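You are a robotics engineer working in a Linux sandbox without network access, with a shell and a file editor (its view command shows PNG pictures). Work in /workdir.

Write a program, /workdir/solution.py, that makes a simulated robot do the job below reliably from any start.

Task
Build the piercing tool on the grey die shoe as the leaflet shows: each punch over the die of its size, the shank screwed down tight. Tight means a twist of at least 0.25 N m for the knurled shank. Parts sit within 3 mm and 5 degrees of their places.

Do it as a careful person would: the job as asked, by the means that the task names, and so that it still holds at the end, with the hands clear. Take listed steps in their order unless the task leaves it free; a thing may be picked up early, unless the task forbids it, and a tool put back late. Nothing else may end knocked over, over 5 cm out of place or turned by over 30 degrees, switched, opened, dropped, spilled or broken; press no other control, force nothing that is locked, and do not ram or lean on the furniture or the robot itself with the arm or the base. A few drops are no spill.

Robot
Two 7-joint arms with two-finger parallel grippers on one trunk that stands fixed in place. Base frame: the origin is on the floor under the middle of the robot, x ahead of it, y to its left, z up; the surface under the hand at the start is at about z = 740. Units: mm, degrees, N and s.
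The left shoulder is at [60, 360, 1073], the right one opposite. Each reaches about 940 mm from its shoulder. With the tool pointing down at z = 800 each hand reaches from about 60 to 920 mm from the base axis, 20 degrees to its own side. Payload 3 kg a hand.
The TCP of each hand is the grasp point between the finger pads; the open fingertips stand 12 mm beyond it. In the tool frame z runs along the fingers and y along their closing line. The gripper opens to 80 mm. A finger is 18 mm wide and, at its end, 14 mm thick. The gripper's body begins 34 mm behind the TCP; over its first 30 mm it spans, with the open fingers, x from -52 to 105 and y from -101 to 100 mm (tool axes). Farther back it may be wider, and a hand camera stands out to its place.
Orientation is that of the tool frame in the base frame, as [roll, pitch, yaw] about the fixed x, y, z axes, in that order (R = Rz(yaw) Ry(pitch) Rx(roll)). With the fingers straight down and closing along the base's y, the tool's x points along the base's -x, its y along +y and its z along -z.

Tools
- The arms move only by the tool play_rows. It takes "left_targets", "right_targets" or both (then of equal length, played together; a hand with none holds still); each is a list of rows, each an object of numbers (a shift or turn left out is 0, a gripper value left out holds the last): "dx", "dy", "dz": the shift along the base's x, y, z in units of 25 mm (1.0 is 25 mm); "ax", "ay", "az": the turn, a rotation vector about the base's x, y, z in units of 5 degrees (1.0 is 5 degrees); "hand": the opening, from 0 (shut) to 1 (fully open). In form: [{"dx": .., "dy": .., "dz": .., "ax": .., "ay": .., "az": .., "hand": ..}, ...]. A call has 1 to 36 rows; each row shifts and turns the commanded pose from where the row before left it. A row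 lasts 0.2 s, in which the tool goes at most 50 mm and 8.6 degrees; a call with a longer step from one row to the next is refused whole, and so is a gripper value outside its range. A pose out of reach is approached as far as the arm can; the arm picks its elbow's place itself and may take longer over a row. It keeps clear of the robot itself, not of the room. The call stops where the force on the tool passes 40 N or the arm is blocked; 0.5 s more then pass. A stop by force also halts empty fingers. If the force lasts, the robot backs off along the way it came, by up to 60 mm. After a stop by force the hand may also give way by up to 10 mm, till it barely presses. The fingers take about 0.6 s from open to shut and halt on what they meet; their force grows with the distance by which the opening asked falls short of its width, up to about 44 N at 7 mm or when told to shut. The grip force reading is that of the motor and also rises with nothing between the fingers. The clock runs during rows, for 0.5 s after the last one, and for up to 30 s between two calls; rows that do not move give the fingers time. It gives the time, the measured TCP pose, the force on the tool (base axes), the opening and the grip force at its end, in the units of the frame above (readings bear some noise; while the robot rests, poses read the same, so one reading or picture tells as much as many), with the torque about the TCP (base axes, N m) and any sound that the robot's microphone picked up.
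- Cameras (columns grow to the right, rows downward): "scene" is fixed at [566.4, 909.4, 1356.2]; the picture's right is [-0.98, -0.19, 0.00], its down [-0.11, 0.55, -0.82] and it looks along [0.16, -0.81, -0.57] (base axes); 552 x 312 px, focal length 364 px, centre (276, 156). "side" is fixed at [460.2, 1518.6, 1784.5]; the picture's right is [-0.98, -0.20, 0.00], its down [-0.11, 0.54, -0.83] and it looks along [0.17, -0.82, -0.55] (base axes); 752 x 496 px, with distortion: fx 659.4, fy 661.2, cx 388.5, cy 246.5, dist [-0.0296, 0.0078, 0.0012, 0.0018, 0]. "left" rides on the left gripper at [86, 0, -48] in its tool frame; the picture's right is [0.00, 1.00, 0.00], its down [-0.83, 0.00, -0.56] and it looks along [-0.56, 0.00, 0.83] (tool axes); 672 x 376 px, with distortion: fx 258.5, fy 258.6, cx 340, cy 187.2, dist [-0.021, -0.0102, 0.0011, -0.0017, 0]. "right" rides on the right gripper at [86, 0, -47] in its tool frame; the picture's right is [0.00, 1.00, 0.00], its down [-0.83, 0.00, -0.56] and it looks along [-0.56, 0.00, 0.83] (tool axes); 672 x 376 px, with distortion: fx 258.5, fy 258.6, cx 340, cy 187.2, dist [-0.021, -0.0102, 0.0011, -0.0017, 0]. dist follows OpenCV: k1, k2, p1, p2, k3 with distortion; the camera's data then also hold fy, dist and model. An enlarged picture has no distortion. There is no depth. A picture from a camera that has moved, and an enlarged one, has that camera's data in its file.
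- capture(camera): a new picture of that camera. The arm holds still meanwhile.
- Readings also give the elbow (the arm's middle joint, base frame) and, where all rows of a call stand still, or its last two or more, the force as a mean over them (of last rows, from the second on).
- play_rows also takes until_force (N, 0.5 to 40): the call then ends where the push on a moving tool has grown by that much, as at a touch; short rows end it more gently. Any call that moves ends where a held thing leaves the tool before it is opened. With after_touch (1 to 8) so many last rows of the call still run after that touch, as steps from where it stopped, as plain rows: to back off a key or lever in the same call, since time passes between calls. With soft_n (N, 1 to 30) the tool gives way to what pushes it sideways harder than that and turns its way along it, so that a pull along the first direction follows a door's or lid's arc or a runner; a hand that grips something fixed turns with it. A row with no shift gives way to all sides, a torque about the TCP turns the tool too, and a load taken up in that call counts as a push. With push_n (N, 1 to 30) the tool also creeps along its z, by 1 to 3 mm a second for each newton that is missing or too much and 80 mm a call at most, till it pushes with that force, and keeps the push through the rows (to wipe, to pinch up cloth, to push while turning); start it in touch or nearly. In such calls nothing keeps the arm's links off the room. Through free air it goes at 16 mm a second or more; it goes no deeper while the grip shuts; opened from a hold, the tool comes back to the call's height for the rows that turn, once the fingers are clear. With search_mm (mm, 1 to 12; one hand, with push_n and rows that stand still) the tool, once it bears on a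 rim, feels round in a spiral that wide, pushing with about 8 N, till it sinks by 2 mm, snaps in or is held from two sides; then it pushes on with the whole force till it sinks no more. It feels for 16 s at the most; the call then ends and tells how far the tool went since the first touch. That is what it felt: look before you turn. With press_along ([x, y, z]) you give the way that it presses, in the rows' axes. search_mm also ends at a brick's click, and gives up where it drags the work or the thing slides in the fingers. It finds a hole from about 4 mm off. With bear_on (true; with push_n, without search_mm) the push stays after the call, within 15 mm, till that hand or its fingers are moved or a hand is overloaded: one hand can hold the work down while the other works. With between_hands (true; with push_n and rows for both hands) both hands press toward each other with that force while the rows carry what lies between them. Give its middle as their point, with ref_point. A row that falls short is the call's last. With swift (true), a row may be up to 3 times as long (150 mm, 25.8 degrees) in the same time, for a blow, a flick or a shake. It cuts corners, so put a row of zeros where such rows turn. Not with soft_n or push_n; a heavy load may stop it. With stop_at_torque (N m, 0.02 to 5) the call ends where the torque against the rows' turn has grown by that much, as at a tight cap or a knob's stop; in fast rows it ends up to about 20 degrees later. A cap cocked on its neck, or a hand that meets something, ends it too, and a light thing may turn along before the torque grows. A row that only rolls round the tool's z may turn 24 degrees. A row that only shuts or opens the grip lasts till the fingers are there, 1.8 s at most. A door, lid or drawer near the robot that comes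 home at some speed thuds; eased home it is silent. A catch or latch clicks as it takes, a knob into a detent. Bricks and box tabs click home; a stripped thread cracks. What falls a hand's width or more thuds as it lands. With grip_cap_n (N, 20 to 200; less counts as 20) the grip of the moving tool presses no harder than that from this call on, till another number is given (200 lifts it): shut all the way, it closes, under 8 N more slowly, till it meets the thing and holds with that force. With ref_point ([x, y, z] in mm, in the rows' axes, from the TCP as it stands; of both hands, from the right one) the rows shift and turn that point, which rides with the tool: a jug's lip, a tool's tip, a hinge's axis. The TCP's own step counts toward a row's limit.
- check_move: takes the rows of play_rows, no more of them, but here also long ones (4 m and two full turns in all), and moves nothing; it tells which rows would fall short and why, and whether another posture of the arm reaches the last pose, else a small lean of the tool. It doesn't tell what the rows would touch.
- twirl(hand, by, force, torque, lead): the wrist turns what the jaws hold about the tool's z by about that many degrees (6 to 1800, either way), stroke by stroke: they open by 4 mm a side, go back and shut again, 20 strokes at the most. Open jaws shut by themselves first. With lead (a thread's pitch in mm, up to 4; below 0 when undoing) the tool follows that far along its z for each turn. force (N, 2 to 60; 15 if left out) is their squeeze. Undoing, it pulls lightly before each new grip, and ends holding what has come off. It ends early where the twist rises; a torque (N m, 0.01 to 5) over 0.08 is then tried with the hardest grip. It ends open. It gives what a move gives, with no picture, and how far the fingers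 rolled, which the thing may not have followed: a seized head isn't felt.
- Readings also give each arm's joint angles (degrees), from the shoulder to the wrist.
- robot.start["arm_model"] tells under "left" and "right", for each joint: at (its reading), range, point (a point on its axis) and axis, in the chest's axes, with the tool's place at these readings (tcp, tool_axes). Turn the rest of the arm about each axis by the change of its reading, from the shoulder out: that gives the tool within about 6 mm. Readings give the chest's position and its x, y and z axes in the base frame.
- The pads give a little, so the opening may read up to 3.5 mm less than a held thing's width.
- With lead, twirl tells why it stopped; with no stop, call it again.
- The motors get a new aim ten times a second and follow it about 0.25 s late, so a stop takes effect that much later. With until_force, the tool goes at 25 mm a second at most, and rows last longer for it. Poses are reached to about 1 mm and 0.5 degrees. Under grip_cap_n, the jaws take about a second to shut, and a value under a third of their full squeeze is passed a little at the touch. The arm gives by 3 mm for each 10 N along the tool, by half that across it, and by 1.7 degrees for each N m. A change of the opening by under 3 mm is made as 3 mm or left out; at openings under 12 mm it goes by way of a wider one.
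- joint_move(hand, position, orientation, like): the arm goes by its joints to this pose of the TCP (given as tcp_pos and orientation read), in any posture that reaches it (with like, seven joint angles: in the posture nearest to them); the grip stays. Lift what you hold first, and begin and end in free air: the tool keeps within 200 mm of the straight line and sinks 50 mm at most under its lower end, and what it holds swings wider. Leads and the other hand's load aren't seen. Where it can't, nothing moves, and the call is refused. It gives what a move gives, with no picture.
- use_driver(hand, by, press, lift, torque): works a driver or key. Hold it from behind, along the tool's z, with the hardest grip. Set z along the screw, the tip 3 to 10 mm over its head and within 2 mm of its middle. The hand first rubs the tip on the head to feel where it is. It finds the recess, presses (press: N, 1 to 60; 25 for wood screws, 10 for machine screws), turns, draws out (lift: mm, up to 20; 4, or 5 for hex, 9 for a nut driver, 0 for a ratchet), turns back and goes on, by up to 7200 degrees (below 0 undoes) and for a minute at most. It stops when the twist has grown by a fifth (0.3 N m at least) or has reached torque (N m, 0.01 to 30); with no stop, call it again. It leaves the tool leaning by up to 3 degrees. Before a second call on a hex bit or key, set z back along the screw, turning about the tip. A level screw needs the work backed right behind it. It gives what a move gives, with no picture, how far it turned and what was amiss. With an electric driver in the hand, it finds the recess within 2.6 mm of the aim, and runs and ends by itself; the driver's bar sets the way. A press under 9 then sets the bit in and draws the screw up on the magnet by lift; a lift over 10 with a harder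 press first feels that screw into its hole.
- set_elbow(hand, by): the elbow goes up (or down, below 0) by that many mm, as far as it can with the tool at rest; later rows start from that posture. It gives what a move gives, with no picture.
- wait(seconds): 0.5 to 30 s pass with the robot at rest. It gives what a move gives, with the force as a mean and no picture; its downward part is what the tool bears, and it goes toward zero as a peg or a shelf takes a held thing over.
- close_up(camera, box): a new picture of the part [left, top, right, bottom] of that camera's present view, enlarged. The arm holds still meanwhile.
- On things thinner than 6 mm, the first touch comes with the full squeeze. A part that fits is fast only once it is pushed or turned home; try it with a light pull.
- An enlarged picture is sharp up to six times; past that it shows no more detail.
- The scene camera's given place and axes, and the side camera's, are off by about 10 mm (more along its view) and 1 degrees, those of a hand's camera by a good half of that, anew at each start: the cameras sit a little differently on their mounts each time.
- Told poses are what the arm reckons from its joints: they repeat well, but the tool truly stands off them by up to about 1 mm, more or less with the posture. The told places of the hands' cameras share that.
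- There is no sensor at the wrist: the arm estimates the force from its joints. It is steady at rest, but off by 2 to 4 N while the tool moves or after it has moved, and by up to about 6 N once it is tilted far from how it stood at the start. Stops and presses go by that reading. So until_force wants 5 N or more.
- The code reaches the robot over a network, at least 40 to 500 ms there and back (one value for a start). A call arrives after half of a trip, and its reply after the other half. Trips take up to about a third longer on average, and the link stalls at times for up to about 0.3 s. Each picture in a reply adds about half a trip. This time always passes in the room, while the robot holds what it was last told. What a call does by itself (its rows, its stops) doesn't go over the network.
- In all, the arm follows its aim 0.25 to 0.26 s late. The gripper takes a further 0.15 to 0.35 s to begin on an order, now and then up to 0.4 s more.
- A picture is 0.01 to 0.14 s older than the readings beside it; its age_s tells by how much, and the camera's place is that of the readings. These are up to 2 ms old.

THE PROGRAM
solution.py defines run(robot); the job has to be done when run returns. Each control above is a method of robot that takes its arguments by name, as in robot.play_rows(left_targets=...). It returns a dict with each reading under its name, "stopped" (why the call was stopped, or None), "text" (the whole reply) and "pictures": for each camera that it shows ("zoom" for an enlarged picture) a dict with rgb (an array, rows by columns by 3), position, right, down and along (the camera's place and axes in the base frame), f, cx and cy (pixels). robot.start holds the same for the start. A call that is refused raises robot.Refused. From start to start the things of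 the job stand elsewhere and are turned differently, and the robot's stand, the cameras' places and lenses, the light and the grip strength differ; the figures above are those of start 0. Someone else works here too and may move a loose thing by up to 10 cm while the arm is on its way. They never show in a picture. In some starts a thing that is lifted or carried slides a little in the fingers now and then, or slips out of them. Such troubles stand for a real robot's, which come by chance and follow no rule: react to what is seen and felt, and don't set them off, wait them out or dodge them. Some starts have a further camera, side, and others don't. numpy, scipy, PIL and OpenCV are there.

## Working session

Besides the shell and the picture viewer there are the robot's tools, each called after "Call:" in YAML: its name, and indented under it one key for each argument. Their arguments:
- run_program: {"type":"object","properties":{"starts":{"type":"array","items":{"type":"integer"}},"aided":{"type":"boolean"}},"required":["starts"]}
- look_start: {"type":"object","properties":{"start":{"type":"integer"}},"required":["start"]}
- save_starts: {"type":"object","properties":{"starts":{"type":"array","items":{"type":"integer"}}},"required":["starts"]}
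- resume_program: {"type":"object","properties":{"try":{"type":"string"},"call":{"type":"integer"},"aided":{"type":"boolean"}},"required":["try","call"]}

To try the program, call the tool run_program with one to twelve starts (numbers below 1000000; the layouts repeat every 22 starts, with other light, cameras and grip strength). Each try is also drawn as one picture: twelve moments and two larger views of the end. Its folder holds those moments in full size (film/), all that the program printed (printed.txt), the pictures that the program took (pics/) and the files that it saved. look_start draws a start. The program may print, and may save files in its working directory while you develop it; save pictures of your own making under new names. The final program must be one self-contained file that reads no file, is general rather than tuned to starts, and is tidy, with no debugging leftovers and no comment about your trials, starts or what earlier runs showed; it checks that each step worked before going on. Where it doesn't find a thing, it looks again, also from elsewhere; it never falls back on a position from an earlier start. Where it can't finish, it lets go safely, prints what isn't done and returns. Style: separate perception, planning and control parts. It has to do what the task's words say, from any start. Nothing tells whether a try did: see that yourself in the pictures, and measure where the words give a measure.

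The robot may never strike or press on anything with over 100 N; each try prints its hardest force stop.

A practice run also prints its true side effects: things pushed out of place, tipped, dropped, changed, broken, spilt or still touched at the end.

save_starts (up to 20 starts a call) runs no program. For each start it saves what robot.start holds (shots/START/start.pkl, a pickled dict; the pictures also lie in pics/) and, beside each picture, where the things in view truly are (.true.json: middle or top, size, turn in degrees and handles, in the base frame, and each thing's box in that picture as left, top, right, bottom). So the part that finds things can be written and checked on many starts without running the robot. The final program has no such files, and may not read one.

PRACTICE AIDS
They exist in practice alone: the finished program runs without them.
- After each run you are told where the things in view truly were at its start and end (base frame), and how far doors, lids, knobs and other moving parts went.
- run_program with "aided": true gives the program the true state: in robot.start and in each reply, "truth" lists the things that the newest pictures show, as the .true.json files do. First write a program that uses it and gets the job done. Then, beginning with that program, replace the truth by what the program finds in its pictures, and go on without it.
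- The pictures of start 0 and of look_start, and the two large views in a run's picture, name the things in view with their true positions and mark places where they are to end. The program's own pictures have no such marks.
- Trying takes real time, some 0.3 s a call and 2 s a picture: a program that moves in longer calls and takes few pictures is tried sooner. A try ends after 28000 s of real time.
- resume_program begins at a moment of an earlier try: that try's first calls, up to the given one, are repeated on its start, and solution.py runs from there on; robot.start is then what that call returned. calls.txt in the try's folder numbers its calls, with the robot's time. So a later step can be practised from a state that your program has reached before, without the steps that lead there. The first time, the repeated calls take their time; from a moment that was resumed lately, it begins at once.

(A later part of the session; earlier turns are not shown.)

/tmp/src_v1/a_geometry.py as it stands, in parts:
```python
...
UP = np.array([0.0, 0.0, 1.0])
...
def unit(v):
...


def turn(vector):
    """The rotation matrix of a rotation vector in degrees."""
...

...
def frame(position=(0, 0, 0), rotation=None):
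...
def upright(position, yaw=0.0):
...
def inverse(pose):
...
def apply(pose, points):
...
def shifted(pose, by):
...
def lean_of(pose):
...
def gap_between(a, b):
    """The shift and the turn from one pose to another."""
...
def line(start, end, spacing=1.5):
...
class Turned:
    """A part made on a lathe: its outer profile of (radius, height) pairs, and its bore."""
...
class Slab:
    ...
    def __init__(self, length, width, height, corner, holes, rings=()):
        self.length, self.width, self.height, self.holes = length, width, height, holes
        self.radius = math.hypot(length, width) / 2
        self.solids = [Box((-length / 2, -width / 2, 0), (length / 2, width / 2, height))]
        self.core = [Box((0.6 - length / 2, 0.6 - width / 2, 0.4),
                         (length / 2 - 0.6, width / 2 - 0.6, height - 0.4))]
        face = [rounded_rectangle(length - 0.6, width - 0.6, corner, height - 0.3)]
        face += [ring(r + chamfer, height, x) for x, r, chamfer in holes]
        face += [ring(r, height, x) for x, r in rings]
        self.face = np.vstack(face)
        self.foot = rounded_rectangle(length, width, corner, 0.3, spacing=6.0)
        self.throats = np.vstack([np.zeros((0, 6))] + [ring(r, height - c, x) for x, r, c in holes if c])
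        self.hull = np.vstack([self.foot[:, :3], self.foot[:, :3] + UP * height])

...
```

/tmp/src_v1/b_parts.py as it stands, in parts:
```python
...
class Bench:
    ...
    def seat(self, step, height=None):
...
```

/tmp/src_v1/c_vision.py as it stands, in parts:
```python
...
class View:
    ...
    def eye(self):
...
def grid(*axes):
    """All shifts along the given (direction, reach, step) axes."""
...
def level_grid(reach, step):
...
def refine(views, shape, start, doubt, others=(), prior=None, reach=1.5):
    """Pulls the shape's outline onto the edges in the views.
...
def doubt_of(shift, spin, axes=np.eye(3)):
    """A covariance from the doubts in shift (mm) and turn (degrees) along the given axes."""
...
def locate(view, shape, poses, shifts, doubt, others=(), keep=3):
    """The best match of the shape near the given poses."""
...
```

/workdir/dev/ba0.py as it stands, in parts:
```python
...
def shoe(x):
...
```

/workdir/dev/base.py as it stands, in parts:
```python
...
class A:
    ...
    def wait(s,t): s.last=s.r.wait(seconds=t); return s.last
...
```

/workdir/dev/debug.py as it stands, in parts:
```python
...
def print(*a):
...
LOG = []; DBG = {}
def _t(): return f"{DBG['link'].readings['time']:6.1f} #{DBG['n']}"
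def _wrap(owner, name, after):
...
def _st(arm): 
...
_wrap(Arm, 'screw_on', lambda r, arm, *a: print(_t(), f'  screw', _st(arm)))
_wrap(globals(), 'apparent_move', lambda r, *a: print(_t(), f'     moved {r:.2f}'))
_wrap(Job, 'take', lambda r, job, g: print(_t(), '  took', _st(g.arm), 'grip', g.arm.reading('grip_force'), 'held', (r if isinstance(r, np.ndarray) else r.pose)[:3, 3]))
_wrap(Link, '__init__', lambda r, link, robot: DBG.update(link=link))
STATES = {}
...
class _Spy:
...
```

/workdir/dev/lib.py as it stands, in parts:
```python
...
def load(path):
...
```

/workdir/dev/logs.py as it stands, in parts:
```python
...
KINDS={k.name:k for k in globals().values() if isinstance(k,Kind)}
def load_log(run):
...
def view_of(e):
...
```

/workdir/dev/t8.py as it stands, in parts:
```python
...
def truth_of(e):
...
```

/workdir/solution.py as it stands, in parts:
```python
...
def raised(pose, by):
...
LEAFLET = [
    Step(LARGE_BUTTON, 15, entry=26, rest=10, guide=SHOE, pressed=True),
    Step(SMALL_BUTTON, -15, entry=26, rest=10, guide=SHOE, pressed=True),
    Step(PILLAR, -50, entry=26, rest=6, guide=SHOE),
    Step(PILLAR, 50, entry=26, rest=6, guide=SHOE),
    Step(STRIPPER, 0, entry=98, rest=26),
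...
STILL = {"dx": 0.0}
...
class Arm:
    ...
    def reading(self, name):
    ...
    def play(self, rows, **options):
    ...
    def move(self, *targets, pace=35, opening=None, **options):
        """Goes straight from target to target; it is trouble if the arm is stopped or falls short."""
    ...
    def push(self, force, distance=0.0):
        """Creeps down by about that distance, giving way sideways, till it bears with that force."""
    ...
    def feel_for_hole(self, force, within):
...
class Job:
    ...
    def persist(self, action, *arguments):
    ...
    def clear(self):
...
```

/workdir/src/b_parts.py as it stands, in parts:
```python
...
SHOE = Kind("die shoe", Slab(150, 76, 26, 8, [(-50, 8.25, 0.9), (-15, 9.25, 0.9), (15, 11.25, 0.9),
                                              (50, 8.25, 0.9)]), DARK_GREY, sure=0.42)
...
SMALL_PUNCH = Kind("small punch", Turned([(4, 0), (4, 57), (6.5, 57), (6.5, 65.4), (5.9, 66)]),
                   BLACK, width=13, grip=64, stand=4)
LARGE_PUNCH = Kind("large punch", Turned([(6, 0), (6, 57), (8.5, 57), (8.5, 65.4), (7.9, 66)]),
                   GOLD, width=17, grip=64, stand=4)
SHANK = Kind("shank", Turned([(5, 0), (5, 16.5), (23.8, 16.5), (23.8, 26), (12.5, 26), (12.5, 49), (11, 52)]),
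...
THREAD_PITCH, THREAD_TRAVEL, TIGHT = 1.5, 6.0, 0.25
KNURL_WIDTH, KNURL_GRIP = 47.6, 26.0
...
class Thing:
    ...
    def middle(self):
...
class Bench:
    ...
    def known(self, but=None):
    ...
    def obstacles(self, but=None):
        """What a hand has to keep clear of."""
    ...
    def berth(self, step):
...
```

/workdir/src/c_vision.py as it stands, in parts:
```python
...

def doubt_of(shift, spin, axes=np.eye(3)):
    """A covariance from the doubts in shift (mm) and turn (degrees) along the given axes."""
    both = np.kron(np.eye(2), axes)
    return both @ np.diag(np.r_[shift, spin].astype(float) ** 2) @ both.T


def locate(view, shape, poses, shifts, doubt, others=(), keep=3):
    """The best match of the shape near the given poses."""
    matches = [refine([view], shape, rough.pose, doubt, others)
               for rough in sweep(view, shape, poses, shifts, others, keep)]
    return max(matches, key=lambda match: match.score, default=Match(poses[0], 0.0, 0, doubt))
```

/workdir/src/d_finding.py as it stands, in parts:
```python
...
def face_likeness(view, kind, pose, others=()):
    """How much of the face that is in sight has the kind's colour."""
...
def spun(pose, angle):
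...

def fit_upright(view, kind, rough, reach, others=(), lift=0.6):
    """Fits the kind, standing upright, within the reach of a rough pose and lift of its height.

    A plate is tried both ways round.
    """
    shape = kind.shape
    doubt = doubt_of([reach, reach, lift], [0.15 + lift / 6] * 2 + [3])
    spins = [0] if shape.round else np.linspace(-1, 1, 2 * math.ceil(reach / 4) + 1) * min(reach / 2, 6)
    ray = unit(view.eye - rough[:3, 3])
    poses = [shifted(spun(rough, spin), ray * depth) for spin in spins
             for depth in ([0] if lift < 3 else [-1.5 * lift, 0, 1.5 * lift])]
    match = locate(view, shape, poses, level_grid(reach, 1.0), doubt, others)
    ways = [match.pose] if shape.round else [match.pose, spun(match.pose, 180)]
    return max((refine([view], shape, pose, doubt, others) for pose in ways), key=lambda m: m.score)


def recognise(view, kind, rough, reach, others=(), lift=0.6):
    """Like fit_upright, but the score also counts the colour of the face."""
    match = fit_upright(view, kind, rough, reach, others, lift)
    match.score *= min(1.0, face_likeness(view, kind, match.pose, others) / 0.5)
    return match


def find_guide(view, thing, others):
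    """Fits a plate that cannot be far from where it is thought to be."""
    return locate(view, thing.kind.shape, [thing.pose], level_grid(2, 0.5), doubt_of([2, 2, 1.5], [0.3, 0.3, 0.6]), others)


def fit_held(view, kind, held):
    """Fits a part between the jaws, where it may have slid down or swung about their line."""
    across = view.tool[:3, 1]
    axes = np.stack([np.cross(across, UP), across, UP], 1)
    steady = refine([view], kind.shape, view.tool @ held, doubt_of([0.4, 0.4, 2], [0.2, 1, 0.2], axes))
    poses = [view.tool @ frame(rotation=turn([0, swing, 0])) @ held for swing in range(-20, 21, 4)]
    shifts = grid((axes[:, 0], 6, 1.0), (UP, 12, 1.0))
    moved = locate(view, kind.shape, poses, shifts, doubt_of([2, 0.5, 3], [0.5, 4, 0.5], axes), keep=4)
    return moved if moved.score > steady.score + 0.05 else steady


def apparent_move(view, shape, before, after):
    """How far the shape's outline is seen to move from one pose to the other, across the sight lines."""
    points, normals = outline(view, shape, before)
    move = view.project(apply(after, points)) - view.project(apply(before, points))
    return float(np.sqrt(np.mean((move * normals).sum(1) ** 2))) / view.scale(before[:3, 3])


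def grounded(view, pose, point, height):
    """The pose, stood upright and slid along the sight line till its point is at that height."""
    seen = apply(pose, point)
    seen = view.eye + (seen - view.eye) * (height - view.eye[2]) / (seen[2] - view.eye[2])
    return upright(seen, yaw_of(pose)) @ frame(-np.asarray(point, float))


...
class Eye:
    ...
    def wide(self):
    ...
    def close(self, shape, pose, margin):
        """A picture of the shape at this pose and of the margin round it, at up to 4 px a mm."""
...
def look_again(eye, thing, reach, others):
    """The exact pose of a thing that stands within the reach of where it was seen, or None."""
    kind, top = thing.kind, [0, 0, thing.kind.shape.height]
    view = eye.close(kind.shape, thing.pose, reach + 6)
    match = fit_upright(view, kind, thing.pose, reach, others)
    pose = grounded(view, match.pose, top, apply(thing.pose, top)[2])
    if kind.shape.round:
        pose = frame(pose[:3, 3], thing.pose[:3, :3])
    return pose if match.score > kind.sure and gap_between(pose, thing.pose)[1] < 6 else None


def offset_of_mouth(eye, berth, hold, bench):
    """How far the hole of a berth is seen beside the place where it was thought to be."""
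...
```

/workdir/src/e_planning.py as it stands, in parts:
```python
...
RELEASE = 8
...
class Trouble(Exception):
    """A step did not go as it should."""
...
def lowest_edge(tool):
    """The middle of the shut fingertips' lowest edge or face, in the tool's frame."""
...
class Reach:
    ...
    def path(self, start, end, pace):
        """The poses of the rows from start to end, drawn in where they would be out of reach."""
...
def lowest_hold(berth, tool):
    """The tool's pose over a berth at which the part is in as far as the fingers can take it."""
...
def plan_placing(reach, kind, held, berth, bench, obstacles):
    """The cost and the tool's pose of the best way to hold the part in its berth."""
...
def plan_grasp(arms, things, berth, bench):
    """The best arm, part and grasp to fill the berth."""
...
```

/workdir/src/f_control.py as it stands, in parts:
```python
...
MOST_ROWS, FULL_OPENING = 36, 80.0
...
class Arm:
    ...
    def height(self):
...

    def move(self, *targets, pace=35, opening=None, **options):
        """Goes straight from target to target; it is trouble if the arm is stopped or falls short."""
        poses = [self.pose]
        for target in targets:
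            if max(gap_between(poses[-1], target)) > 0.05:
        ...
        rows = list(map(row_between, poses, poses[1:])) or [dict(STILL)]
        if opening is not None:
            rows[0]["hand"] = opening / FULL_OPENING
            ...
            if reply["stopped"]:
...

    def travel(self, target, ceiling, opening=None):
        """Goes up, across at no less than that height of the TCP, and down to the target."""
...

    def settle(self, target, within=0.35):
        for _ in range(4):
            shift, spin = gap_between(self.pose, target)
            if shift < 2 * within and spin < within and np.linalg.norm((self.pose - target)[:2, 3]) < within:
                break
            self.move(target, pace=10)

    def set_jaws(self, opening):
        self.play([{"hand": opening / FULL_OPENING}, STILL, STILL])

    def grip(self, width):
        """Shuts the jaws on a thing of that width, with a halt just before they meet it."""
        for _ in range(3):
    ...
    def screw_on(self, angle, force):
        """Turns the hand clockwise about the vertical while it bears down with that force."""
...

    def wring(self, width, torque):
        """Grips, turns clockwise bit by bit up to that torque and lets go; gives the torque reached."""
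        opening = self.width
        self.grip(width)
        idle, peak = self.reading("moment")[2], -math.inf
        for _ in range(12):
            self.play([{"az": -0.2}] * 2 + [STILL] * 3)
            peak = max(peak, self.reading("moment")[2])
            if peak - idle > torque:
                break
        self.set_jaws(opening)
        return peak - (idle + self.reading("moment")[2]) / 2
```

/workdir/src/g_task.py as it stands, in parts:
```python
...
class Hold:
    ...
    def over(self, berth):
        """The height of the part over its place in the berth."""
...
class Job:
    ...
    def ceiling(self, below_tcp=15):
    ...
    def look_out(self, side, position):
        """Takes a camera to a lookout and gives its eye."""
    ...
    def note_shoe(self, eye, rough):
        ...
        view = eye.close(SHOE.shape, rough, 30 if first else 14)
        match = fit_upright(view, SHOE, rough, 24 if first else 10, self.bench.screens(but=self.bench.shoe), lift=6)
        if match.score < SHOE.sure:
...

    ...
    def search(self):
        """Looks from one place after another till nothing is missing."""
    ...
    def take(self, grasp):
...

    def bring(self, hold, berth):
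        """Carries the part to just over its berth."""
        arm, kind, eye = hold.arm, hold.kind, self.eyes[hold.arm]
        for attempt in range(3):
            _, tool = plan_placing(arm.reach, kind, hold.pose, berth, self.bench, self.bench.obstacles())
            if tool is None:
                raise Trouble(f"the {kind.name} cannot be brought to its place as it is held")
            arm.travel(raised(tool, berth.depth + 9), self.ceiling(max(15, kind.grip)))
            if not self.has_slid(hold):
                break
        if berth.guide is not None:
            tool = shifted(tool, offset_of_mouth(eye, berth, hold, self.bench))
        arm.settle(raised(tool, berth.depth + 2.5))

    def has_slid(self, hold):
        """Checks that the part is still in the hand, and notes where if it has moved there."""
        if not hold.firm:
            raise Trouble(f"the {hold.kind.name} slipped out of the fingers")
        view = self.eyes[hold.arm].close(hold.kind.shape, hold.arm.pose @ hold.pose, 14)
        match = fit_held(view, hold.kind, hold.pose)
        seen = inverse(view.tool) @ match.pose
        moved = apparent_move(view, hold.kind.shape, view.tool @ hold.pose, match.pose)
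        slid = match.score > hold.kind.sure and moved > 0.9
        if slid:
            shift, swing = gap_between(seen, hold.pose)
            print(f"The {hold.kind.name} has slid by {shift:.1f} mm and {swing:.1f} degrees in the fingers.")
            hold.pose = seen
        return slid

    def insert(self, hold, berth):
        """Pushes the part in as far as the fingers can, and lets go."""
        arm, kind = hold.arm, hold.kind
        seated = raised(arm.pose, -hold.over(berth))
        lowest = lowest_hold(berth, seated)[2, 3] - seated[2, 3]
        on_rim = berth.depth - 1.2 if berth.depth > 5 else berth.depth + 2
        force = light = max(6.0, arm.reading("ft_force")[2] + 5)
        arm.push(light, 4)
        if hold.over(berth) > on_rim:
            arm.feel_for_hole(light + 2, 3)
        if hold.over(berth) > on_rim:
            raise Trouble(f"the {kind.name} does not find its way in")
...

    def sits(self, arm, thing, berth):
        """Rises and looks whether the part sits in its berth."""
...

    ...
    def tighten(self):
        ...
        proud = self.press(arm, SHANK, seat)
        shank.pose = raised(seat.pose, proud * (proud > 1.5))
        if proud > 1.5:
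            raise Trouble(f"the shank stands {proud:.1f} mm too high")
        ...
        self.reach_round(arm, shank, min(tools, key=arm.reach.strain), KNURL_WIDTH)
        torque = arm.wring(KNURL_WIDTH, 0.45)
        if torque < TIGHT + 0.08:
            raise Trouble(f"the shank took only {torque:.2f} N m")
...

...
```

View /workdir/v/a.png

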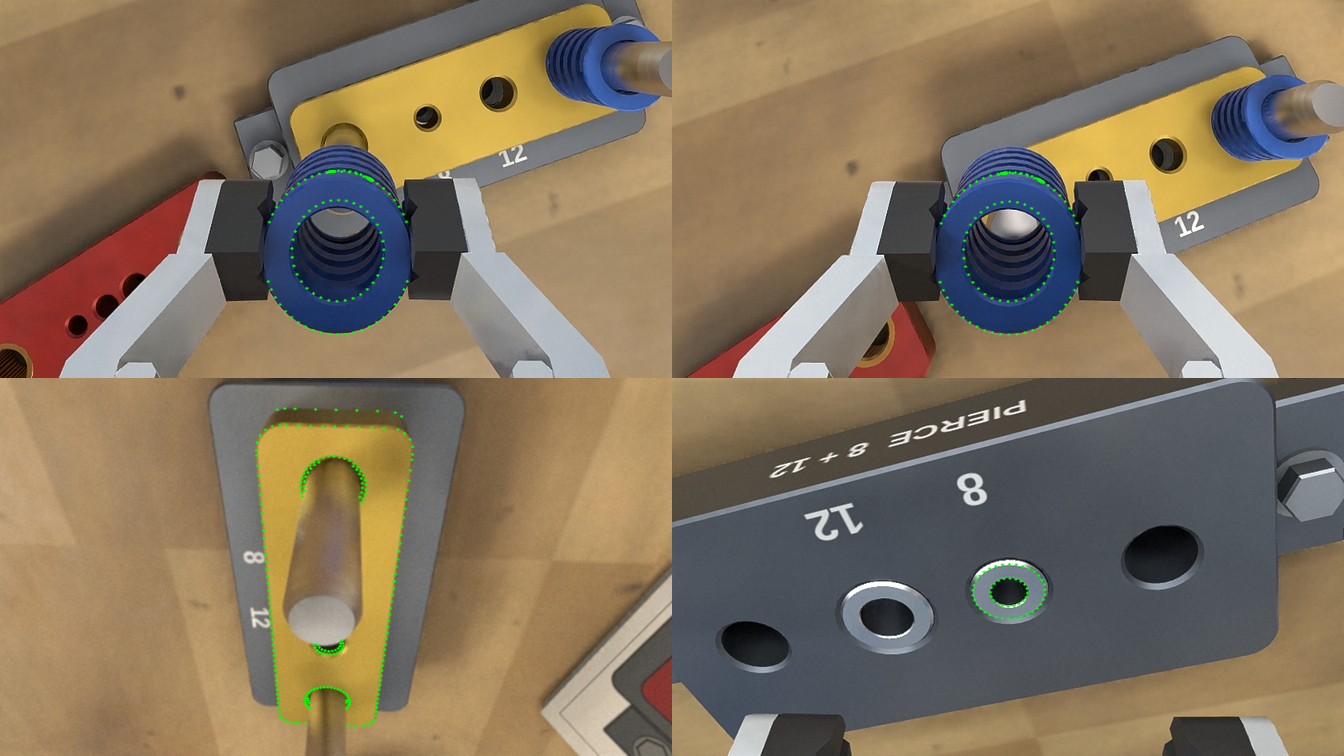

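```bash
cd /workdir && python3 - <<'E'
import re,glob,numpy as np
for run in ['025_start%d'%i for i in (3,4,5,6,7,8,9,12)]:
    name=None; prev=None; out=[]
    for l in open(f'runs/{run}/log.txt'):
        m=re.search(r'PLAN (.*) (left|right)',l)
        if m: name=m.group(1)
        m=re.search(r'(settle|push \d+|FEEL) [lr] \[(.*?)\] h(\S+) t(\S+) r(\S+) F\[(.*?)\] w(\S+)',l)
        if not m: continue
        p=np.array(m.group(2).split(),float); o=np.array(m.group(3,4,5),float)
        if m.group(1)=='settle': base=(p,o); done=False; continue
        if m.group(1)=='FEEL': out.append(f'FEEL:{name}')
        if m.group(1)=='push 1' and float(m.group(7))>1:
            d=o-base[1]; d[0]=(d[0]+180)%360-180
            out.append(f"{name.replace('die ','').replace('guide ','')[:8]}({d[1]:.0f},{d[2]:.0f}|{(p-base[0])[0]:.1f},{(p-base[0])[1]:.1f})")
    print(run,*out)
E
grep -h -A60 "  screw" runs/025_start4/log.txt | grep -v "settle\|travel" | cut -c1-170 | head -60
```

```text
025_start3 large bu(-1,0|-0.8,0.6) FEEL:small die button small bu(-1,0|-1.3,1.1) pillar(-1,-1|-0.1,-0.6) pillar(1,-0|0.1,-1.0) stripper(-2,-4|0.9,-0.5) spring(1,-1|0.4,0.0) spring(-2,4|-0.5,2.2) top plat(-1,0|0.2,-0.4) large pu(-1,2|-1.3,-0.6) small pu(1,-1|0.7,-0.6) shank(-0,0|-0.7,0.2)
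025_start4 large bu(-1,-0|0.9,-1.0) FEEL:small die button small bu(-2,0|-0.4,-0.1) pillar(0,-1|-0.1,-0.5) pillar(-1,-0|0.6,-0.8) stripper(1,-2|0.5,0.7) spring(-0,-2|-0.3,0.0) spring(-0,-1|-0.6,-0.3) top plat(-0,-0|0.2,0.1) large pu(-2,-0|0.3,-0.1) small pu(-0,0|0.3,-0.1) shank(0,-0|0.1,0.2)
025_start5 large bu(-1,-0|-1.2,-0.1) small bu(0,-1|0.4,0.2) pillar(0,-1|0.3,-0.1) pillar(0,0|0.2,0.8) stripper(0,-1|0.7,0.3) spring(-1,-2|-0.7,1.3) spring(1,-0|0.0,-0.4) top plat(1,-0|-0.3,-0.3) FEEL:large punch large pu(-1,-0|-2.0,0.5) small pu(-0,-0|0.2,-0.2) shank(0,-1|-0.2,-0.6)
025_start6 large bu(0,0|0.9,0.7) small bu(-0,0|-0.3,-0.4) pillar(0,-1|0.0,-0.5) pillar(-0,-0|0.1,-0.4) stripper(-7,2|0.0,0.9) spring(-3,0|0.2,0.1) spring(-3,0|-0.5,0.5) top plat(-2,2|-1.2,-0.2) large pu(-1,-0|-0.3,-0.2) small pu(-1,-2|0.4,-0.1) shank(-0,0|0.0,0.1)
025_start7 FEEL:large die button large bu(-1,0|-2.7,0.5) FEEL:small die button small bu(0,0|0.5,1.6) pillar(-1,-0|-0.1,-0.3) pillar(1,1|-0.5,0.2) stripper(-5,-3|0.0,1.5)
025_start8 large bu(-0,-0|0.3,0.1) small bu(-1,0|-0.7,0.3) pillar(-3,1|1.7,0.3) pillar(0,-0|-0.5,-0.8) stripper(-3,1|-0.2,1.5) spring(-1,0|0.1,0.4) spring(-0,-0|0.1,-0.1) top plat(-1,0|0.1,0.5) large pu(-0,3|-0.7,0.9) small pu(0,-0|1.4,-1.6) shank(1,0|-0.8,0.1)
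025_start9 FEEL:large die button large bu(-1,1|0.0,0.0) FEEL:small die button small bu(1,-0|-0.7,0.2) pillar(0,0|0.2,-0.2) pillar(-0,0|0.0,-0.1) stripper(2,1|-0.9,-0.3) spring(1,-1|0.0,0.2) spring(0,0|-0.1,0.3) top plat(0,0|-0.1,0.4) large pu(-1,1|0.2,-0.1) small pu(-0,0|0.0,-0.6) shank(0,0|-0.4,1.1)
025_start12 large bu(-0,0|-0.7,0.5) small bu(-1,0|0.8,-0.2) pillar(-1,-1|0.1,-0.6) pillar(-0,-0|-0.9,-0.6) stripper(1,0|-0.7,-0.1) spring(0,0|-0.1,-0.1) FEEL:die spring spring(-0,0|-2.2,1.3) top plat(0,0|-0.3,-0.1) large pu(1,-4|-0.7,-1.0)
 729.4 #374   screw l [791.5 130.2 870.8] h160 t16.8 r-0.1 F[1.6 0.2 3.8] w25.0
 731.6 #375   push 1 l [791.2 130.7 870.9] h160 t16.5 r-0.1 F[-0.2  0.7 -2.2] w25.0
 737.0 #379   fit shank 0.52 n281 [791.79 130.97 827.76] d[0.75 0.32 0.56] y-90.1 l0.1 err[1.75 0.95 0.76] tilt0
 742.8 #381   fit shank 0.52 n273 [790.78 132.09 827.22] d[-0.26  1.44  0.03] y-90.1 l0.2 err[0.8  2.01 0.22] tilt0
 807.4 #384   twirl False 900.0 l [790.8 130.6 867.2] h-63 t0.7 r-0.5 F[-0.5  0.6 -0.7] w38.6
 807.4 #385   ! ['stopped: the twist at the wrist rose to the torque asked for']
 844.4 #385   twirl True 453.0 l [791.1 130.3 866.9] h-121 t0.5 r-0.3 F[-0.5  0.   0.4] w38.6
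 853.5 #390   push 10 l [792.8 131.4 886.7] h-122 t-0.6 r-1.8 F[-1.6  1.5  9.9] w0.0
 855.7 #391   push 12 l [792.8 131.4 886.6] h-122 t-0.5 r-1.6 F[-1.1  2.2 12.3] w0.0
 857.9 #392   push 12 l [792.5 131.4 886.7] h-122 t-0.5 r-1.6 F[-0.1  1.7 11. ] w0.0
 860.1 #393   push 1 l [791.6 131.6 886.8] h-122 t-0.7 r-2.3 F[-0.7  1.6  2. ] w0.0
Trying again to tighten the shank: the shank stands 1.5 mm too high.
 863.6 #395   fit shank 0.53 n274 [790.68 131.54 821.4 ] d[-0.36  0.89 -1.3 ] y-90.1 l0.2 err[0.7  1.46 0.4 ] tilt0
 872.6 #402   ! ['stopped: the twist at the wrist rose to the torque asked for']
 885.3 #402   twirl True 12.0 l [790.1 133.  866.1] h-88 t0.1 r0.2 F[ 0.3 -0.5  0.1] w38.6
 892.8 #406   push 10 l [791.5 130.9 886.4] h-89 t0.1 r-0.5 F[ 1.5  0.9 10.3] w0.0
 895.0 #407   push 12 l [791.6 130.9 886.4] h-89 t0.1 r-0.4 F[ 0.9  0.8 11.7] w0.0
 897.2 #408   push 12 l [791.8 130.9 886.4] h-89 t0.1 r-0.4 F[-0.8  0.8 13.3] w0.0
 899.3 #409   push 1 l [790.6 130.9 886.6] h-89 t0.3 r-1.0 F[0.8 0.9 0.4] w0.0
 901.5 #411   fit shank 0.49 n274 [790.76 131.18 821.22] d[-0.28  0.54  0.03] y-90.2 l0.1 err[0.73 2.14 0.22] tilt0
 908.0 #413   grip l [790.8 131.1 847.3] h-80 t0.0 r-0.0 F[0.  1.1 0. ] w47.6 21.8 M [-0.24  0.04  0.22]
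 908.0 #414      M [-0.23, -0.01, 0.34] [0.3, -0.34, -0.05] 98.2 165.8
 909.8 #415      M [-0.06, -0.04, 0.44] [0.28, -0.32, -0.06] 96.5 165.8
 911.6 #416      M [-0.11, -0.09, 0.44] [0.29, -0.32, -0.06] 94.4 165.8
 913.4 #417      M [-0.11, -0.15, 0.37] [0.27, -0.33, -0.06] 92.5 165.8
 915.2 #418      M [-0.03, -0.08, 0.55] [0.28, -0.34, -0.06] 90.8 165.8
 917.0 #419      M [-0.05, -0.13, 0.66] [0.28, -0.34, -0.06] 88.9 165.8
 918.9 #420      M [0.06, -0.09, 0.66] [0.28, -0.33, -0.06] 86.8 165.8
 920.9 #421      M [0.02, -0.03, 0.71] [0.28, -0.33, -0.07] 84.8 165.8
 924.5 #422   wring 0.52 l [790.7 131.2 847.3] h-96 t0.0 r0.1 F[-0.2  0.2 -0.4] w60.8
 928.2 #425   fit shank 0.52 n276 [791.08 131.21 821.5 ] d[0.04 0.56 0.31] y-90.1 l0.2 err[1.   1.17 0.5 ] tilt0
The shank is tightened with 0.52 N m.
The piercing tool is built and its shank is tight.
```

```bash
cd /workdir && cat > dev/exp.sh <<'E'
#!/bin/bash
# dev/exp.sh RUN CALL file.py -> solution.py = src + debug + state of that try at that call + experiment's trial(job, robot)
cd /workdir; cat src/*.py dev/debug.py > solution.py
python3 - "$1" "$2" >> solution.py <<'P'
import pickle,sys,base64,zlib
start,S=pickle.load(open(f'runs/{sys.argv[1]}/states.pkl','rb')); n=int(sys.argv[2])
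print(f"CALL={n}\nSTATE={base64.b64encode(zlib.compress(pickle.dumps((start,S[min(n,max(S))]))))!r}")
P
cat dev/exp_head.py "$3" >> solution.py; python3 -c "import ast;ast.parse(open('solution.py').read())"
E
cat > dev/exp_head.py <<'E'
import base64, zlib
def restore(robot):
    start, st = pickle.loads(zlib.decompress(base64.b64decode(STATE)))
    for p in start['pictures'].values(): p['rgb'] = np.full((376, 672, 3), 100, np.uint8)
    spy = _Spy(robot); spy.start = start; DBG['n'] = CALL
    job = Job(spy); b = job.bench
    for t, (pose, fitted) in zip(b.parts, st['parts']): t.pose, t.fitted = pose, fitted
    b.shoe.pose, b.rack.pose, b.holder = st['shoe'], st['rack'], st['holder']
    for e in job.eyes.values(): e.mount, e.wood, e.on_tool = st['eyes'][e.side]
    job.to_do = job.to_do[-st['todo']:]
    job.arms['left'].play([STILL])
    return job, spy
def go_on(job, count=99):
    try:
        for step in LEAFLET[12 - len(job.to_do):][:count]: job.persist(job.fit, step)
        if count == 99: job.persist(job.tighten); job.clear()
    except Trouble as t: print('STOPPED', t)
def tr(spy, *names, cam='left'):
    r = spy.capture(camera=cam)
    print('    ', [(t['name'][-11:], t['centre'], t['yaw'], t['tilt']) for t in r['truth'] if any(n in t['name'] for n in names)])
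def say(tag, arm): print(tag, _t(), _st(arm), 'g', arm.reading('grip_force'))
def part(job, kind, i=0): return [t for t in job.bench.parts if t.kind is kind][i]
def run(robot):
    try: trial(*restore(robot))
    finally:
        pickle.dump(LOG, open('log.pkl', 'wb')); pickle.dump((DBG.get('start'), STATES), open('states.pkl', 'wb'))
E
cat > /tmp/e.py <<'E'
def trial(job, spy):
    arm = job.arms['right']; say('start', arm)
    arm.push(6); say('push', arm)
    for r in (2, 3.5):
        arm.feel_for_hole(10, r); say('feel', arm); print(arm.link.readings['stopped'])
        if arm.height < 853: break
    arm.push(1); arm.move(raised(arm.pose, 50)); tr(spy, 'punch', 'plate', cam='right')
E
dev/exp.sh 025_start12 300 /tmp/e.py; grep -h "foot_top\|shank" shots/0/pics/*right*.true.json | head -5; python3 -c "
import json,glob
for t in json.load(open(glob.glob('/workdir/shots/0/pics/*side*.true.json')[0])): print(t) if isinstance(t,dict) else None
" | cut -c1-200
```

```text
{"time_s": 0.0, "things": [{"name": "stripper plate", "centre": [631.0, 409.0, 747.0], "size": [136.0, 44.0, 14.0], "yaw": -70.0, "tilt": 0, "foot_top_z": [740.0, 754.0], "box": [620, 100, 707, 159]}, {"name": "top plate", "centre": [730.0, 269.0, 748.0], "size": [136.0, 52.0, 16.0], "yaw": -89.0, "tilt": 0, "foot_top_z": [740.0, 756.0], "box": [519, 167, 609, 200]}, {"name": "guide pillar", "centre": [820.0, -60.0, 790.0], "size": [16.0, 16.0, 92.0], "yaw": -90.0, "tilt": 0, "foot_top_z": [744.0, 836.0], "box": [366, 228, 380, 266]}, {"name": "small die button", "centre": [712.0, 110.0, 748.0], "size": [18.0, 18.0, 16.0], "yaw": -68.0, "tilt": 0, "foot_top_z": [740.0, 756.0], "box": [468, 169, 484, 183]}, {"name": "blue die spring", "centre": [838.0, 308.0, 756.0], "size": [29.0, 29.0, 32.0], "yaw": -67.0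, "tilt": 0, "foot_top_z": [740.0, 772.0], "box": [546, 222, 572, 245]}, {"name": "small punch", "centre": [820.0, -160.0, 777.0], "size": [13.0, 13.0, 66.0], "yaw": -90.0, "tilt": 0, "foot_top_z": [744.0, 810.0], "box": [310, 231, 318, 255]}, {"name": "guide pillar", "centre": [820.0, -110.0, 790.0], "size": [16.0, 16.0, 92.0], "yaw": -90.0, "tilt": 0, "foot_top_z": [744.0, 836.0], "box": [339, 228, 349, 266]}, {"name": "large die button", "centre": [723.0, -19.0, 748.0], "size": [22.0, 22.0, 16.0], "yaw": -93.0, "tilt": 0, "foot_top_z": [740.0, 756.0], "box": [390, 175, 405, 191]}, {"name": "blue die spring", "centre": [853.0, 361.0, 756.0], "size": [29.0, 29.0, 32.0], "yaw": -76.0, "tilt": 0, "foot_top_z": [740.0, 772.0], "box": [569, 226, 594, 249]}, {"name": "large punch", "centre": [820.0, -210.0, 777.0], "size": [17.0, 17.0, 66.0], "yaw": -90.0, "tilt": 0, "foot_top_z": [744.0, 810.0], "box": [278, 230, 292, 256]}, {"name": "knurled shank", "centre": [700.0, -180.0, 772.0], "size": [48.0, 48.0, 52.0], "yaw": -90.0, "tilt": 0, "foot_top_z": [746.0, 798.0], "box": [282, 163, 314, 195]}]}
```

Call:
resume_program:
  try: "025_start12"
  call: 300
  aided: true

```text
start 12: the program ran to its end; ended at 568 s after 6 calls; force stops 0; side effects: none; picture: runs/026_start12/film.png
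truly, at the start (base frame, mm): stripper plate middle [648.0, 279.0, 747.0], turned -79.0 degrees; top plate middle [754.0, 204.0, 748.0], turned -77.0 degrees; guide pillar middle [820.0, -160.0, 790.0], turned -90.0 degrees; small die button middle [635.0, -10.0, 748.0], turned -123.0 degrees; blue die spring middle [843.0, 183.0, 756.0], turned -64.0 degrees; small punch middle [820.0, -260.0, 777.0], turned -90.0 degrees; guide pillar middle [820.0, -210.0, 790.0], turned -90.0 degrees; large die button middle [644.0, -57.0, 748.0], turned -110.0 degrees; blue die spring middle [921.0, 219.0, 756.0], turned -70.0 degrees; large punch middle [820.0, -310.0, 777.0], turned -90.0 degrees; knurled shank middle [700.0, -280.0, 772.0], turned -90.0 degrees
truly, at the end (base frame, mm): stripper plate middle [790.0, 30.0, 773.0], turned -90.0 degrees; top plate middle [790.0, 29.0, 820.0], turned -90.0 degrees; guide pillar middle [790.0, -20.0, 792.0], turned -79.0 degrees; small die button middle [790.0, 45.0, 758.0], turned -112.0 degrees; blue die spring middle [790.0, -20.0, 796.0], turned -103.0 degrees; small punch middle [820.0, -260.0, 777.0], turned -90.0 degrees; guide pillar middle [790.0, 80.0, 792.0], turned -67.0 degrees; large die button middle [790.0, 15.0, 758.0], turned -98.0 degrees; blue die spring middle [790.0, 80.0, 796.0], turned -87.0 degrees; large punch middle [790.0, 14.0, 804.0], turned -55.0 degrees; knurled shank middle [700.0, -280.0, 772.0], turned -90.0 degrees; leaflet middle [1082.0, -76.0, 873.0], turned -70.0 degrees
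start  549.4 #301 r [793.9  16.6 860.5] h-142 t17.1 r-3.7 F[ 1.  -0.1  0.1] w0.0 g 17.3
push  551.4 #302 r [794.4  16.4 860.3] h-142 t17.3 r-3.6 F[ 1.1 -0.8  5.6] w0.0 g 16.8
feel  563.9 #303 r [794.5  12.8 851.9] h-143 t17.0 r-3.7 F[-0.8 -0.7  0.1] w0.0 g 17.0
stopped in row 4 (right hand): it sank and bears again, or is held from two sides; the commanded pose is now the measured one
     [('ipper plate', [790.0, 30.0, 773.0], -90.0, 0), ('top plate', [790.0, 29.0, 820.0], -90.0, 0), ('small punch', [820.0, -260.0, 777.0], -90.0, 0), ('large punch', [790.0, 14.0, 804.0], -55.0, 0)]
```

```bash
cd /workdir
cat > /tmp/a.py <<'E'
exec(open('/workdir/dev/logs.py').read())
exec(open('/workdir/dev/t8.py').read().split("if __name__")[0].split('\n',1)[1])
def new_held(view, kind, held):
    across = view.tool[:3, 1]
    axes = np.stack([np.cross(across, UP), across, UP], 1)
    doubt = doubt_of([0.25, 0.5, 2.5], [0.4, 1, 0.3], axes)
    prior = view.tool @ held
    ms = [refine([view], kind.shape, raised(prior, -d), doubt, prior=prior) for d in (0, 2.5, 5, 7.5)]
    return max(zip(ms, (0, .03, .05, .07)), key=lambda m: m[0].score - m[1])[0]
import collections
R=collections.defaultdict(list)
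for run in ['024_start%d'%i for i in (1,2,3,12)]+['025_start%d'%i for i in (3,4,5,6,7,8,9,12)]:
    last=None
    for e in load_log(run):
        if e['tag']!='held': last=None if e['tag']=='fit' else last; continue
        if last==e['kind']: continue
        last=e['kind']
        kind=KINDS[e['kind']]; t=truth_of(e); v=view_of(e)
        mid=[0,0,kind.shape.height/2]
        if t is None or np.linalg.norm(t['centre']-apply(e['rough'],mid))>20: continue
        m=new_held(v,kind,inverse(v.tool)@e['rough'])
        R[kind.name].append(np.r_[apply(e['rough'],mid)-t['centre'],apply(e['pose'],mid)-t['centre'],apply(m.pose,mid)-t['centre'],lean_of(m.pose),m.score])
for k,a in R.items():
    a=np.array(a); f=lambda x:'%.2f/%.1f z%.1f/%.1f'%(np.hypot(x[:,0],x[:,1]).mean(),np.hypot(x[:,0],x[:,1]).max(),x[:,2].mean(),np.abs(x[:,2]).max())
    print(k.ljust(17),len(a),'prior',f(a[:,:3]),' old',f(a[:,3:6]),' new',f(a[:,6:9]),'lean %.1f/%.1f'%(a[:,9].mean(),a[:,9].max()),'minscore %.2f'%a[:,10].min())
E
python3 /tmp/a.py
```

```text
large die button  12 prior 1.04/2.1 z0.1/1.4  old 0.85/1.8 z0.7/1.6  new 0.86/1.8 z-0.0/0.5 lean 0.4/1.0 minscore 0.49
small die button  12 prior 0.77/1.3 z0.7/2.2  old 1.15/2.5 z0.7/1.6  new 0.75/1.4 z-0.1/0.7 lean 0.5/0.9 minscore 0.48
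guide pillar      24 prior 1.14/2.7 z-0.2/0.8  old 0.69/1.8 z0.4/1.4  new 0.93/2.4 z0.0/0.8 lean 0.6/2.4 minscore 0.62
stripper plate    12 prior 1.03/2.2 z0.3/3.6  old 0.80/2.2 z0.3/0.9  new 0.89/2.2 z0.2/0.6 lean 0.5/1.9 minscore 0.46
die spring        22 prior 0.75/1.7 z-0.0/1.1  old 0.74/3.0 z0.2/1.2  new 0.72/1.7 z0.1/1.3 lean 0.4/0.8 minscore 0.50
top plate         10 prior 1.16/1.9 z-0.1/0.6  old 0.80/1.8 z0.3/0.9  new 0.86/1.7 z0.2/0.9 lean 0.4/0.5 minscore 0.50
large punch       10 prior 1.10/1.6 z-0.0/2.4  old 0.68/1.5 z0.3/0.8  new 0.79/1.5 z0.2/0.8 lean 0.6/0.9 minscore 0.64
small punch       9 prior 0.86/1.8 z-0.4/0.8  old 0.67/1.2 z0.3/0.8  new 0.67/1.3 z0.3/0.9 lean 0.6/1.3 minscore 0.51
shank             8 prior 1.17/1.7 z-0.4/1.1  old 0.92/1.9 z0.1/0.9  new 1.03/1.6 z-0.2/0.8 lean 0.4/0.6 minscore 0.38
```

```bash
cd /workdir && cat > dev/ed.py <<'E'
def sub(f,a,b):
    f='/workdir/'+f; s=open(f).read(); assert s.count(a)==1,(f,a,s.count(a)); open(f,'w').write(s.replace(a,b))
def between(f,a,b,new):
    """replace from the start of a up to (not including) b; b=None: to the end"""
    f='/workdir/'+f; s=open(f).read(); assert s.count(a)==1,(f,a,s.count(a)); i=s.index(a); j=len(s) if b is None else s.index(b,i+1)
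    open(f,'w').write(s[:i]+new+s[j:])
E
python3 - <<'E'
exec(open('/workdir/dev/ed.py').read())
sub('src/a_geometry.py','width / 2 - 0.6, height - 0.4))]','width / 2 - 0.6, height - 1.5))]')
between('src/c_vision.py','def doubt_of(','def locate(','''def doubt_of(shift, spin, axes=np.eye(3), lever=(0, 0, 0)):
    """A covariance from the doubts in shift (mm) and turn (degrees) along the given axes.

    lever leads from the point that it turns about to the shape's middle.
    """
    both = np.kron(np.eye(2), axes)
    both[:3, 3:] = np.radians(np.cross(axes.T, lever)).T
    return both @ np.diag(np.r_[shift, spin].astype(float) ** 2) @ both.T


''')
between('src/d_finding.py','def fit_held(','def grounded(','''def fit_held(view, kind, held):
    """Fits a part between the jaws, where it may have slid down or swung about their line."""
    shape, across, pose = kind.shape, view.tool[:3, 1], view.tool @ held
    axes = np.stack([np.cross(across, UP), across, UP], 1)
    lever = apply(pose, [0, 0, shape.height / 2]) - view.tool[:3, 3]
    doubt = doubt_of([0.3, 0.5, 2.5], [0.4, 1, 0.3], axes, lever)
    matches = {drop: refine([view], shape, raised(pose, -drop), doubt, prior=pose) for drop in (0, 2.5, 5, 7.5)}
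    match = matches[max(matches, key=lambda drop: matches[drop].score - 0.01 * drop)]
    if match.score > kind.sure:
        return match
    poses = [view.tool @ frame(rotation=turn([0, swing, 0])) @ held for swing in range(-20, 21, 4)]
    shifts = grid((axes[:, 0], 6, 1.0), (UP, 12, 1.0))
    return locate(view, shape, poses, shifts, doubt_of([1, 0.5, 3], [0.5, 4, 0.5], axes, lever), keep=4)


''')
between('src/d_finding.py','def fit_upright(','def find_guide(','''def fit_upright(view, kind, rough, reach, others=(), lift=0.6):
    """Fits the kind, standing upright, within the reach of a rough pose and lift of its height."""
    shape = kind.shape
    doubt = doubt_of([reach, reach, lift], [0.15 + lift / 6] * 2 + [3])
    spins = [0] if shape.round else np.linspace(-1, 1, 2 * math.ceil(reach / 4) + 1) * min(reach / 2, 6)
    ray = unit(view.eye - rough[:3, 3])
    poses = [shifted(spun(rough, spin), ray * depth) for spin in spins
             for depth in ([0] if lift < 3 else [-1.5 * lift, 0, 1.5 * lift])]
    match = locate(view, shape, poses, level_grid(reach, 1.0), doubt, others)
    return refine([view], shape, match.pose, doubt, others)


def fit_either_way(view, kind, rough, reach, others=(), lift=0.6):
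    """Like fit_upright, but a plate is tried both ways round."""
    match = fit_upright(view, kind, rough, reach, others, lift)
    if kind.shape.round:
        return match
    doubt = doubt_of([1, 1, lift], [0.15 + lift / 6] * 2 + [1])
    return max(match, refine([view], kind.shape, spun(match.pose, 180), doubt, others), key=lambda m: m.score)


def recognise(view, kind, rough, reach, others=(), lift=0.6):
    """Like fit_either_way, but the score also counts the colour of the face."""
    match = fit_either_way(view, kind, rough, reach, others, lift)
    match.score *= min(1.0, face_likeness(view, kind, match.pose, others) / 0.5)
    return match


''')
sub('src/d_finding.py','''    match = fit_upright(view, kind, thing.pose, reach, others)
    pose = grounded''','''    match = fit_either_way(view, kind, thing.pose, reach, others)
    pose = grounded''')
sub('src/g_task.py','match = fit_upright(view, SHOE, rough,','match = fit_either_way(view, SHOE, rough,')

between('src/f_control.py','    def settle(','    def set_jaws(','''    def settle(self, target, within=0.35):
        for _ in range(4):
            shift, spin = gap_between(self.pose, target)
            if shift < 2 * within and spin < within and np.linalg.norm((self.pose - target)[:2, 3]) < within:
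                break
            self.move(target, pace=10)

    def lower(self, start, distance):
        """Goes straight down from that pose, by the distance or till it meets something."""
        self.play(self.rows_to([start, raised(start, -distance)], pace=5)[:MOST_ROWS], until_force=8)

''')
between('src/f_control.py','    def move(','        if opening is not None:','''    def rows_to(self, targets, pace):
        poses = [self.pose]
        for target in targets:
            if max(gap_between(poses[-1], target)) > 0.05:
                poses += self.reach.path(poses[-1], target, pace) + [target]
        return list(map(row_between, poses, poses[1:])) or [dict(STILL)]

    def move(self, *targets, pace=35, opening=None, **options):
        """Goes straight from target to target; it is trouble if the arm is stopped or falls short."""
        rows = self.rows_to(targets, pace)
''')

between('src/g_task.py','    def bring(','    def sits(','''    def bring(self, hold, berth):
        """Carries the part to just over its berth."""
        arm, kind = hold.arm, hold.kind
        for _ in range(3):
            _, planned = plan_placing(arm.reach, kind, hold.pose, berth, self.bench, self.bench.obstacles())
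            if planned is None:
                raise Trouble(f"the {kind.name} cannot be brought to its place as it is held")
            arm.travel(raised(planned, berth.depth + 12), self.ceiling(max(15, kind.grip)))
            goal = planned @ hold.pose
            self.check_hold(hold)
            tool = goal @ inverse(hold.pose)
            if max(gap_between(tool, planned)) < 5:
                break
        if berth.guide is not None:
            tool = shifted(tool, offset_of_mouth(self.eyes[arm], berth, hold, self.bench))
        arm.settle(raised(tool, berth.depth + 2.5))

    def check_hold(self, hold):
        """Checks that the part is still in the hand, and notes how it sits there now."""
        if not hold.firm:
            raise Trouble(f"the {hold.kind.name} slipped out of the fingers")
        view = self.eyes[hold.arm].close(hold.kind.shape, hold.arm.pose @ hold.pose, 14)
        match = fit_held(view, hold.kind, hold.pose)
        if match.score > hold.kind.sure:
            hold.pose = inverse(view.tool) @ match.pose

    def insert(self, hold, berth):
        """Takes the part in as far as the fingers can, and lets go."""
        arm, kind = hold.arm, hold.kind
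        seated = raised(arm.pose, -hold.over(berth))
        lowest = lowest_hold(berth, seated)[2, 3] - seated[2, 3]
        on_rim = berth.depth - 1.2 if berth.depth > 5 else berth.depth + 2
        force = light = max(6.0, arm.reading("ft_force")[2] + 5)
        arm.push(light)
        if hold.over(berth) > on_rim:
            arm.feel_for_hole(light + 2, 3)
        if hold.over(berth) > on_rim:
            raise Trouble(f"the {kind.name} does not find its way in")
        while hold.over(berth) > lowest + 1.2 and force < kind.force + light:
            before = hold.over(berth)
            if before > lowest + 12:
                straight = frame(berth.mouth, seated[:3, :3]) @ frame(-apply(inverse(arm.pose), berth.mouth))
                arm.lower(straight, before - lowest - 3)
            arm.push(force)
            force += 6 * (before - hold.over(berth) < 3)
        if berth.screw:
            arm.screw_on(berth.screw, light)
        arm.push(1)
        arm.set_jaws(kind.width + RELEASE)

    def press(self, arm, kind, berth):
        """Presses the part home with the shut fingertips; tells how far it stands too high."""
        top = apply(berth.pose, [0, 0, kind.shape.height])
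        tool = frame(top, arm.pose[:3, :3]) @ frame(-lowest_edge(arm.pose))
        arm.move(raised(arm.pose, max(0, tool[2, 3] + 24 - arm.height)), pace=10)
        arm.move(raised(tool, 20), opening=0)
        arm.settle(raised(tool, 14), within=0.6)
        for force in range(10, int(kind.force) + 1, 10):
            arm.push(force, arm.height - tool[2, 3])
            if arm.height < tool[2, 3] + 0.6:
                break
        if berth.depth > 20 and arm.height > tool[2, 3] + 4:
            arm.feel_for_hole(10, 3)
            arm.push(10)
        proud = arm.height - tool[2, 3]
        arm.push(1)
        return proud

''')
sub('src/g_task.py','''        shank.pose = raised(seat.pose, proud * (proud > 1.5))
        if proud > 1.5:''','''        shank.pose = raised(seat.pose, proud * (proud > 2.8))
        if proud > 2.8:''')
sub('src/g_task.py','arm.wring(KNURL_WIDTH, 0.45)','arm.wring(KNURL_WIDTH, 0.43)')
sub('src/b_parts.py','BLACK, width=13, grip=64','BLACK, width=13, grip=67')
sub('src/b_parts.py','GOLD, width=17, grip=64','GOLD, width=17, grip=67')
sub('dev/debug.py',"_wrap(globals(), 'apparent_move', lambda r, *a: print(_t(), f'     moved {r:.2f}'))\n","_wrap(Arm, 'lower', lambda r, arm, *a: print(_t(), '  lower', _st(arm)))\n_wrap(Job, 'press', lambda r, *a: print(_t(), f'  proud {r:.1f}'))\n")
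E
for r in 3 5 6 8 9; do grep -h -A14 "twirl True" runs/025_start$r/log.txt | grep "push 10" | cut -c1-70;  grep -h "  M \[" runs/025_start$r/log.txt | awk '{printf "%s ", $6}'; echo; done
```

```text
 868.1 #383   push 10 l [789.7 129.5 885. ] h-162 t-0.3 r-0.4 F[-1.1  
0.16] 0.17] 0.37] 
 788.3 #374   push 10 l [791.1 131.2 885.4] h-130 t1.3 r0.4 F[-0.5 -0.
0.05] 0.21] 0.31] 0.33] 0.47] 0.54] 
 758.3 #387   push 10 l [789.5 128.9 885.1] h-140 t-0.6 r-0.2 F[0.2 1.
0.28] 0.25] 0.37] 0.44] 
 734.1 #372   push 10 l [790.6 129.9 885. ] h-175 t-0.6 r-0.8 F[-1.   
-0.05] 0.09] 0.05] 0.01] 0.35] 
 925.6 #415   push 10 l [790.9 128.9 886.1] h165 t0.9 r-0.9 F[-1.8  0.
0.39] 0.36] 0.34] 0.46] 0.47] 0.51] 0.65] 
```

```bash
cd /workdir && python3 - <<'E'
exec(open('/workdir/dev/ed.py').read())
sub('src/g_task.py','if berth.depth > 20 and arm.height >','if arm.height >')
between('src/f_control.py','    def wring(',None,'''    def wring(self, width, torque):
        """Grips, turns clockwise bit by bit up to that torque and lets go; gives the torque reached."""
        opening = self.width
        self.grip(width)
        moments = [self.reading("moment")[2]]
        while len(moments) < 14 and np.mean(moments[-2:]) - moments[0] < torque:
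            self.play([{"az": -0.2}] * 2 + [STILL] * 3)
            moments.append(self.reading("moment")[2])
        self.set_jaws(opening)
        return np.mean(moments[-2:]) - (moments[0] + self.reading("moment")[2]) / 2
''')
sub('src/g_task.py','arm.wring(KNURL_WIDTH, 0.43)','arm.wring(KNURL_WIDTH, 0.42)')
sub('src/g_task.py','if torque < TIGHT + 0.08:','if torque < TIGHT + 0.1:')
E
grep -n "PLAN large die" runs/025_start{5,6,8}/log.txt | cut -c1-100
cat > /tmp/drop.py <<'E'
def trial(job, spy):
    b = job.bench; rng = np.random.default_rng(CALL)
    for step in [LEAFLET[i] for i in (10, 8, 9, 2, 3, 0, 1, 5, 6, 4, 7)]:
        try:
            things = [t for t in b.known() if t.kind is step.kind]
            hold = job.take(plan_grasp(job.arms.values(), things, b.berth(step), b)); arm = hold.arm
            rows = [{'dz': 1.3}, {'dz': 1.3, 'hand': (step.kind.width + 3.5) / 80}, {'dz': 0.6}, {'dy': float(rng.uniform(-1, 1)), 'dx': -.3}, STILL, STILL, STILL, STILL]
            if step.kind.stand == 0 and step.kind.shape.round: arm.move(raised(arm.pose, 20)); arm.move(arm.pose @ frame(rotation=turn([0, -30, 0])))
            arm.play(rows); spy.wait(seconds=3)
        except Trouble as t: print('trouble', t)
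    out = []
    def note(tag, v): 
        d = copy.copy(v); d.rgb = None; d._slopes = {}
        LOG.append(dict(tag=tag, n=DBG['n'], md5=hashlib.md5(v.rgb.tobytes()).hexdigest(), truth=DBG['truth'], shoe=b.shoe.pose, rack=b.rack.pose, holder=b.holder,
            view=d.__dict__ | {'screens': [(x.pose, [(type(s).__name__, s.__dict__) for s in x.solids]) for x in v.screens]}))
    seen = {}
    for side, pos in [('left', (640, 280, 1020)), ('left', (700, 100, 1000)), ('right', (640, -150, 1020)), ('right', (760, -150, 960))]:
        eye = job.look_out(side, pos); note('wide', eye.wide())
        for t in list(DBG['truth']):
            seen[t['name'] + str(t['centre'])] = t
            if t['tilt'] > 5 and abs(t['centre'][1] - pos[1]) < 200 and 'leaf' not in t['name']:
                note('close', eye.close(Turned([(30, 0), (30, 1)]), upright(np.add(t['centre'], [6, -5, 0])), 35))
    print([(t['name'][-11:], t['centre'], t['yaw'], t['tilt']) for t in seen.values()])
E
```

```text
runs/025_start5/log.txt:125: 149.9 #86 PLAN large die button left cost 9 twist 0 tilt 0 at [584.45  
runs/025_start6/log.txt:135: 132.0 #90 PLAN large die button right cost 47 twist -170 tilt 43 at [ 7
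runs/025_start8/log.txt:130: 136.3 #92 PLAN large die button left cost 9 twist 0 tilt 0 at [600.08  
```

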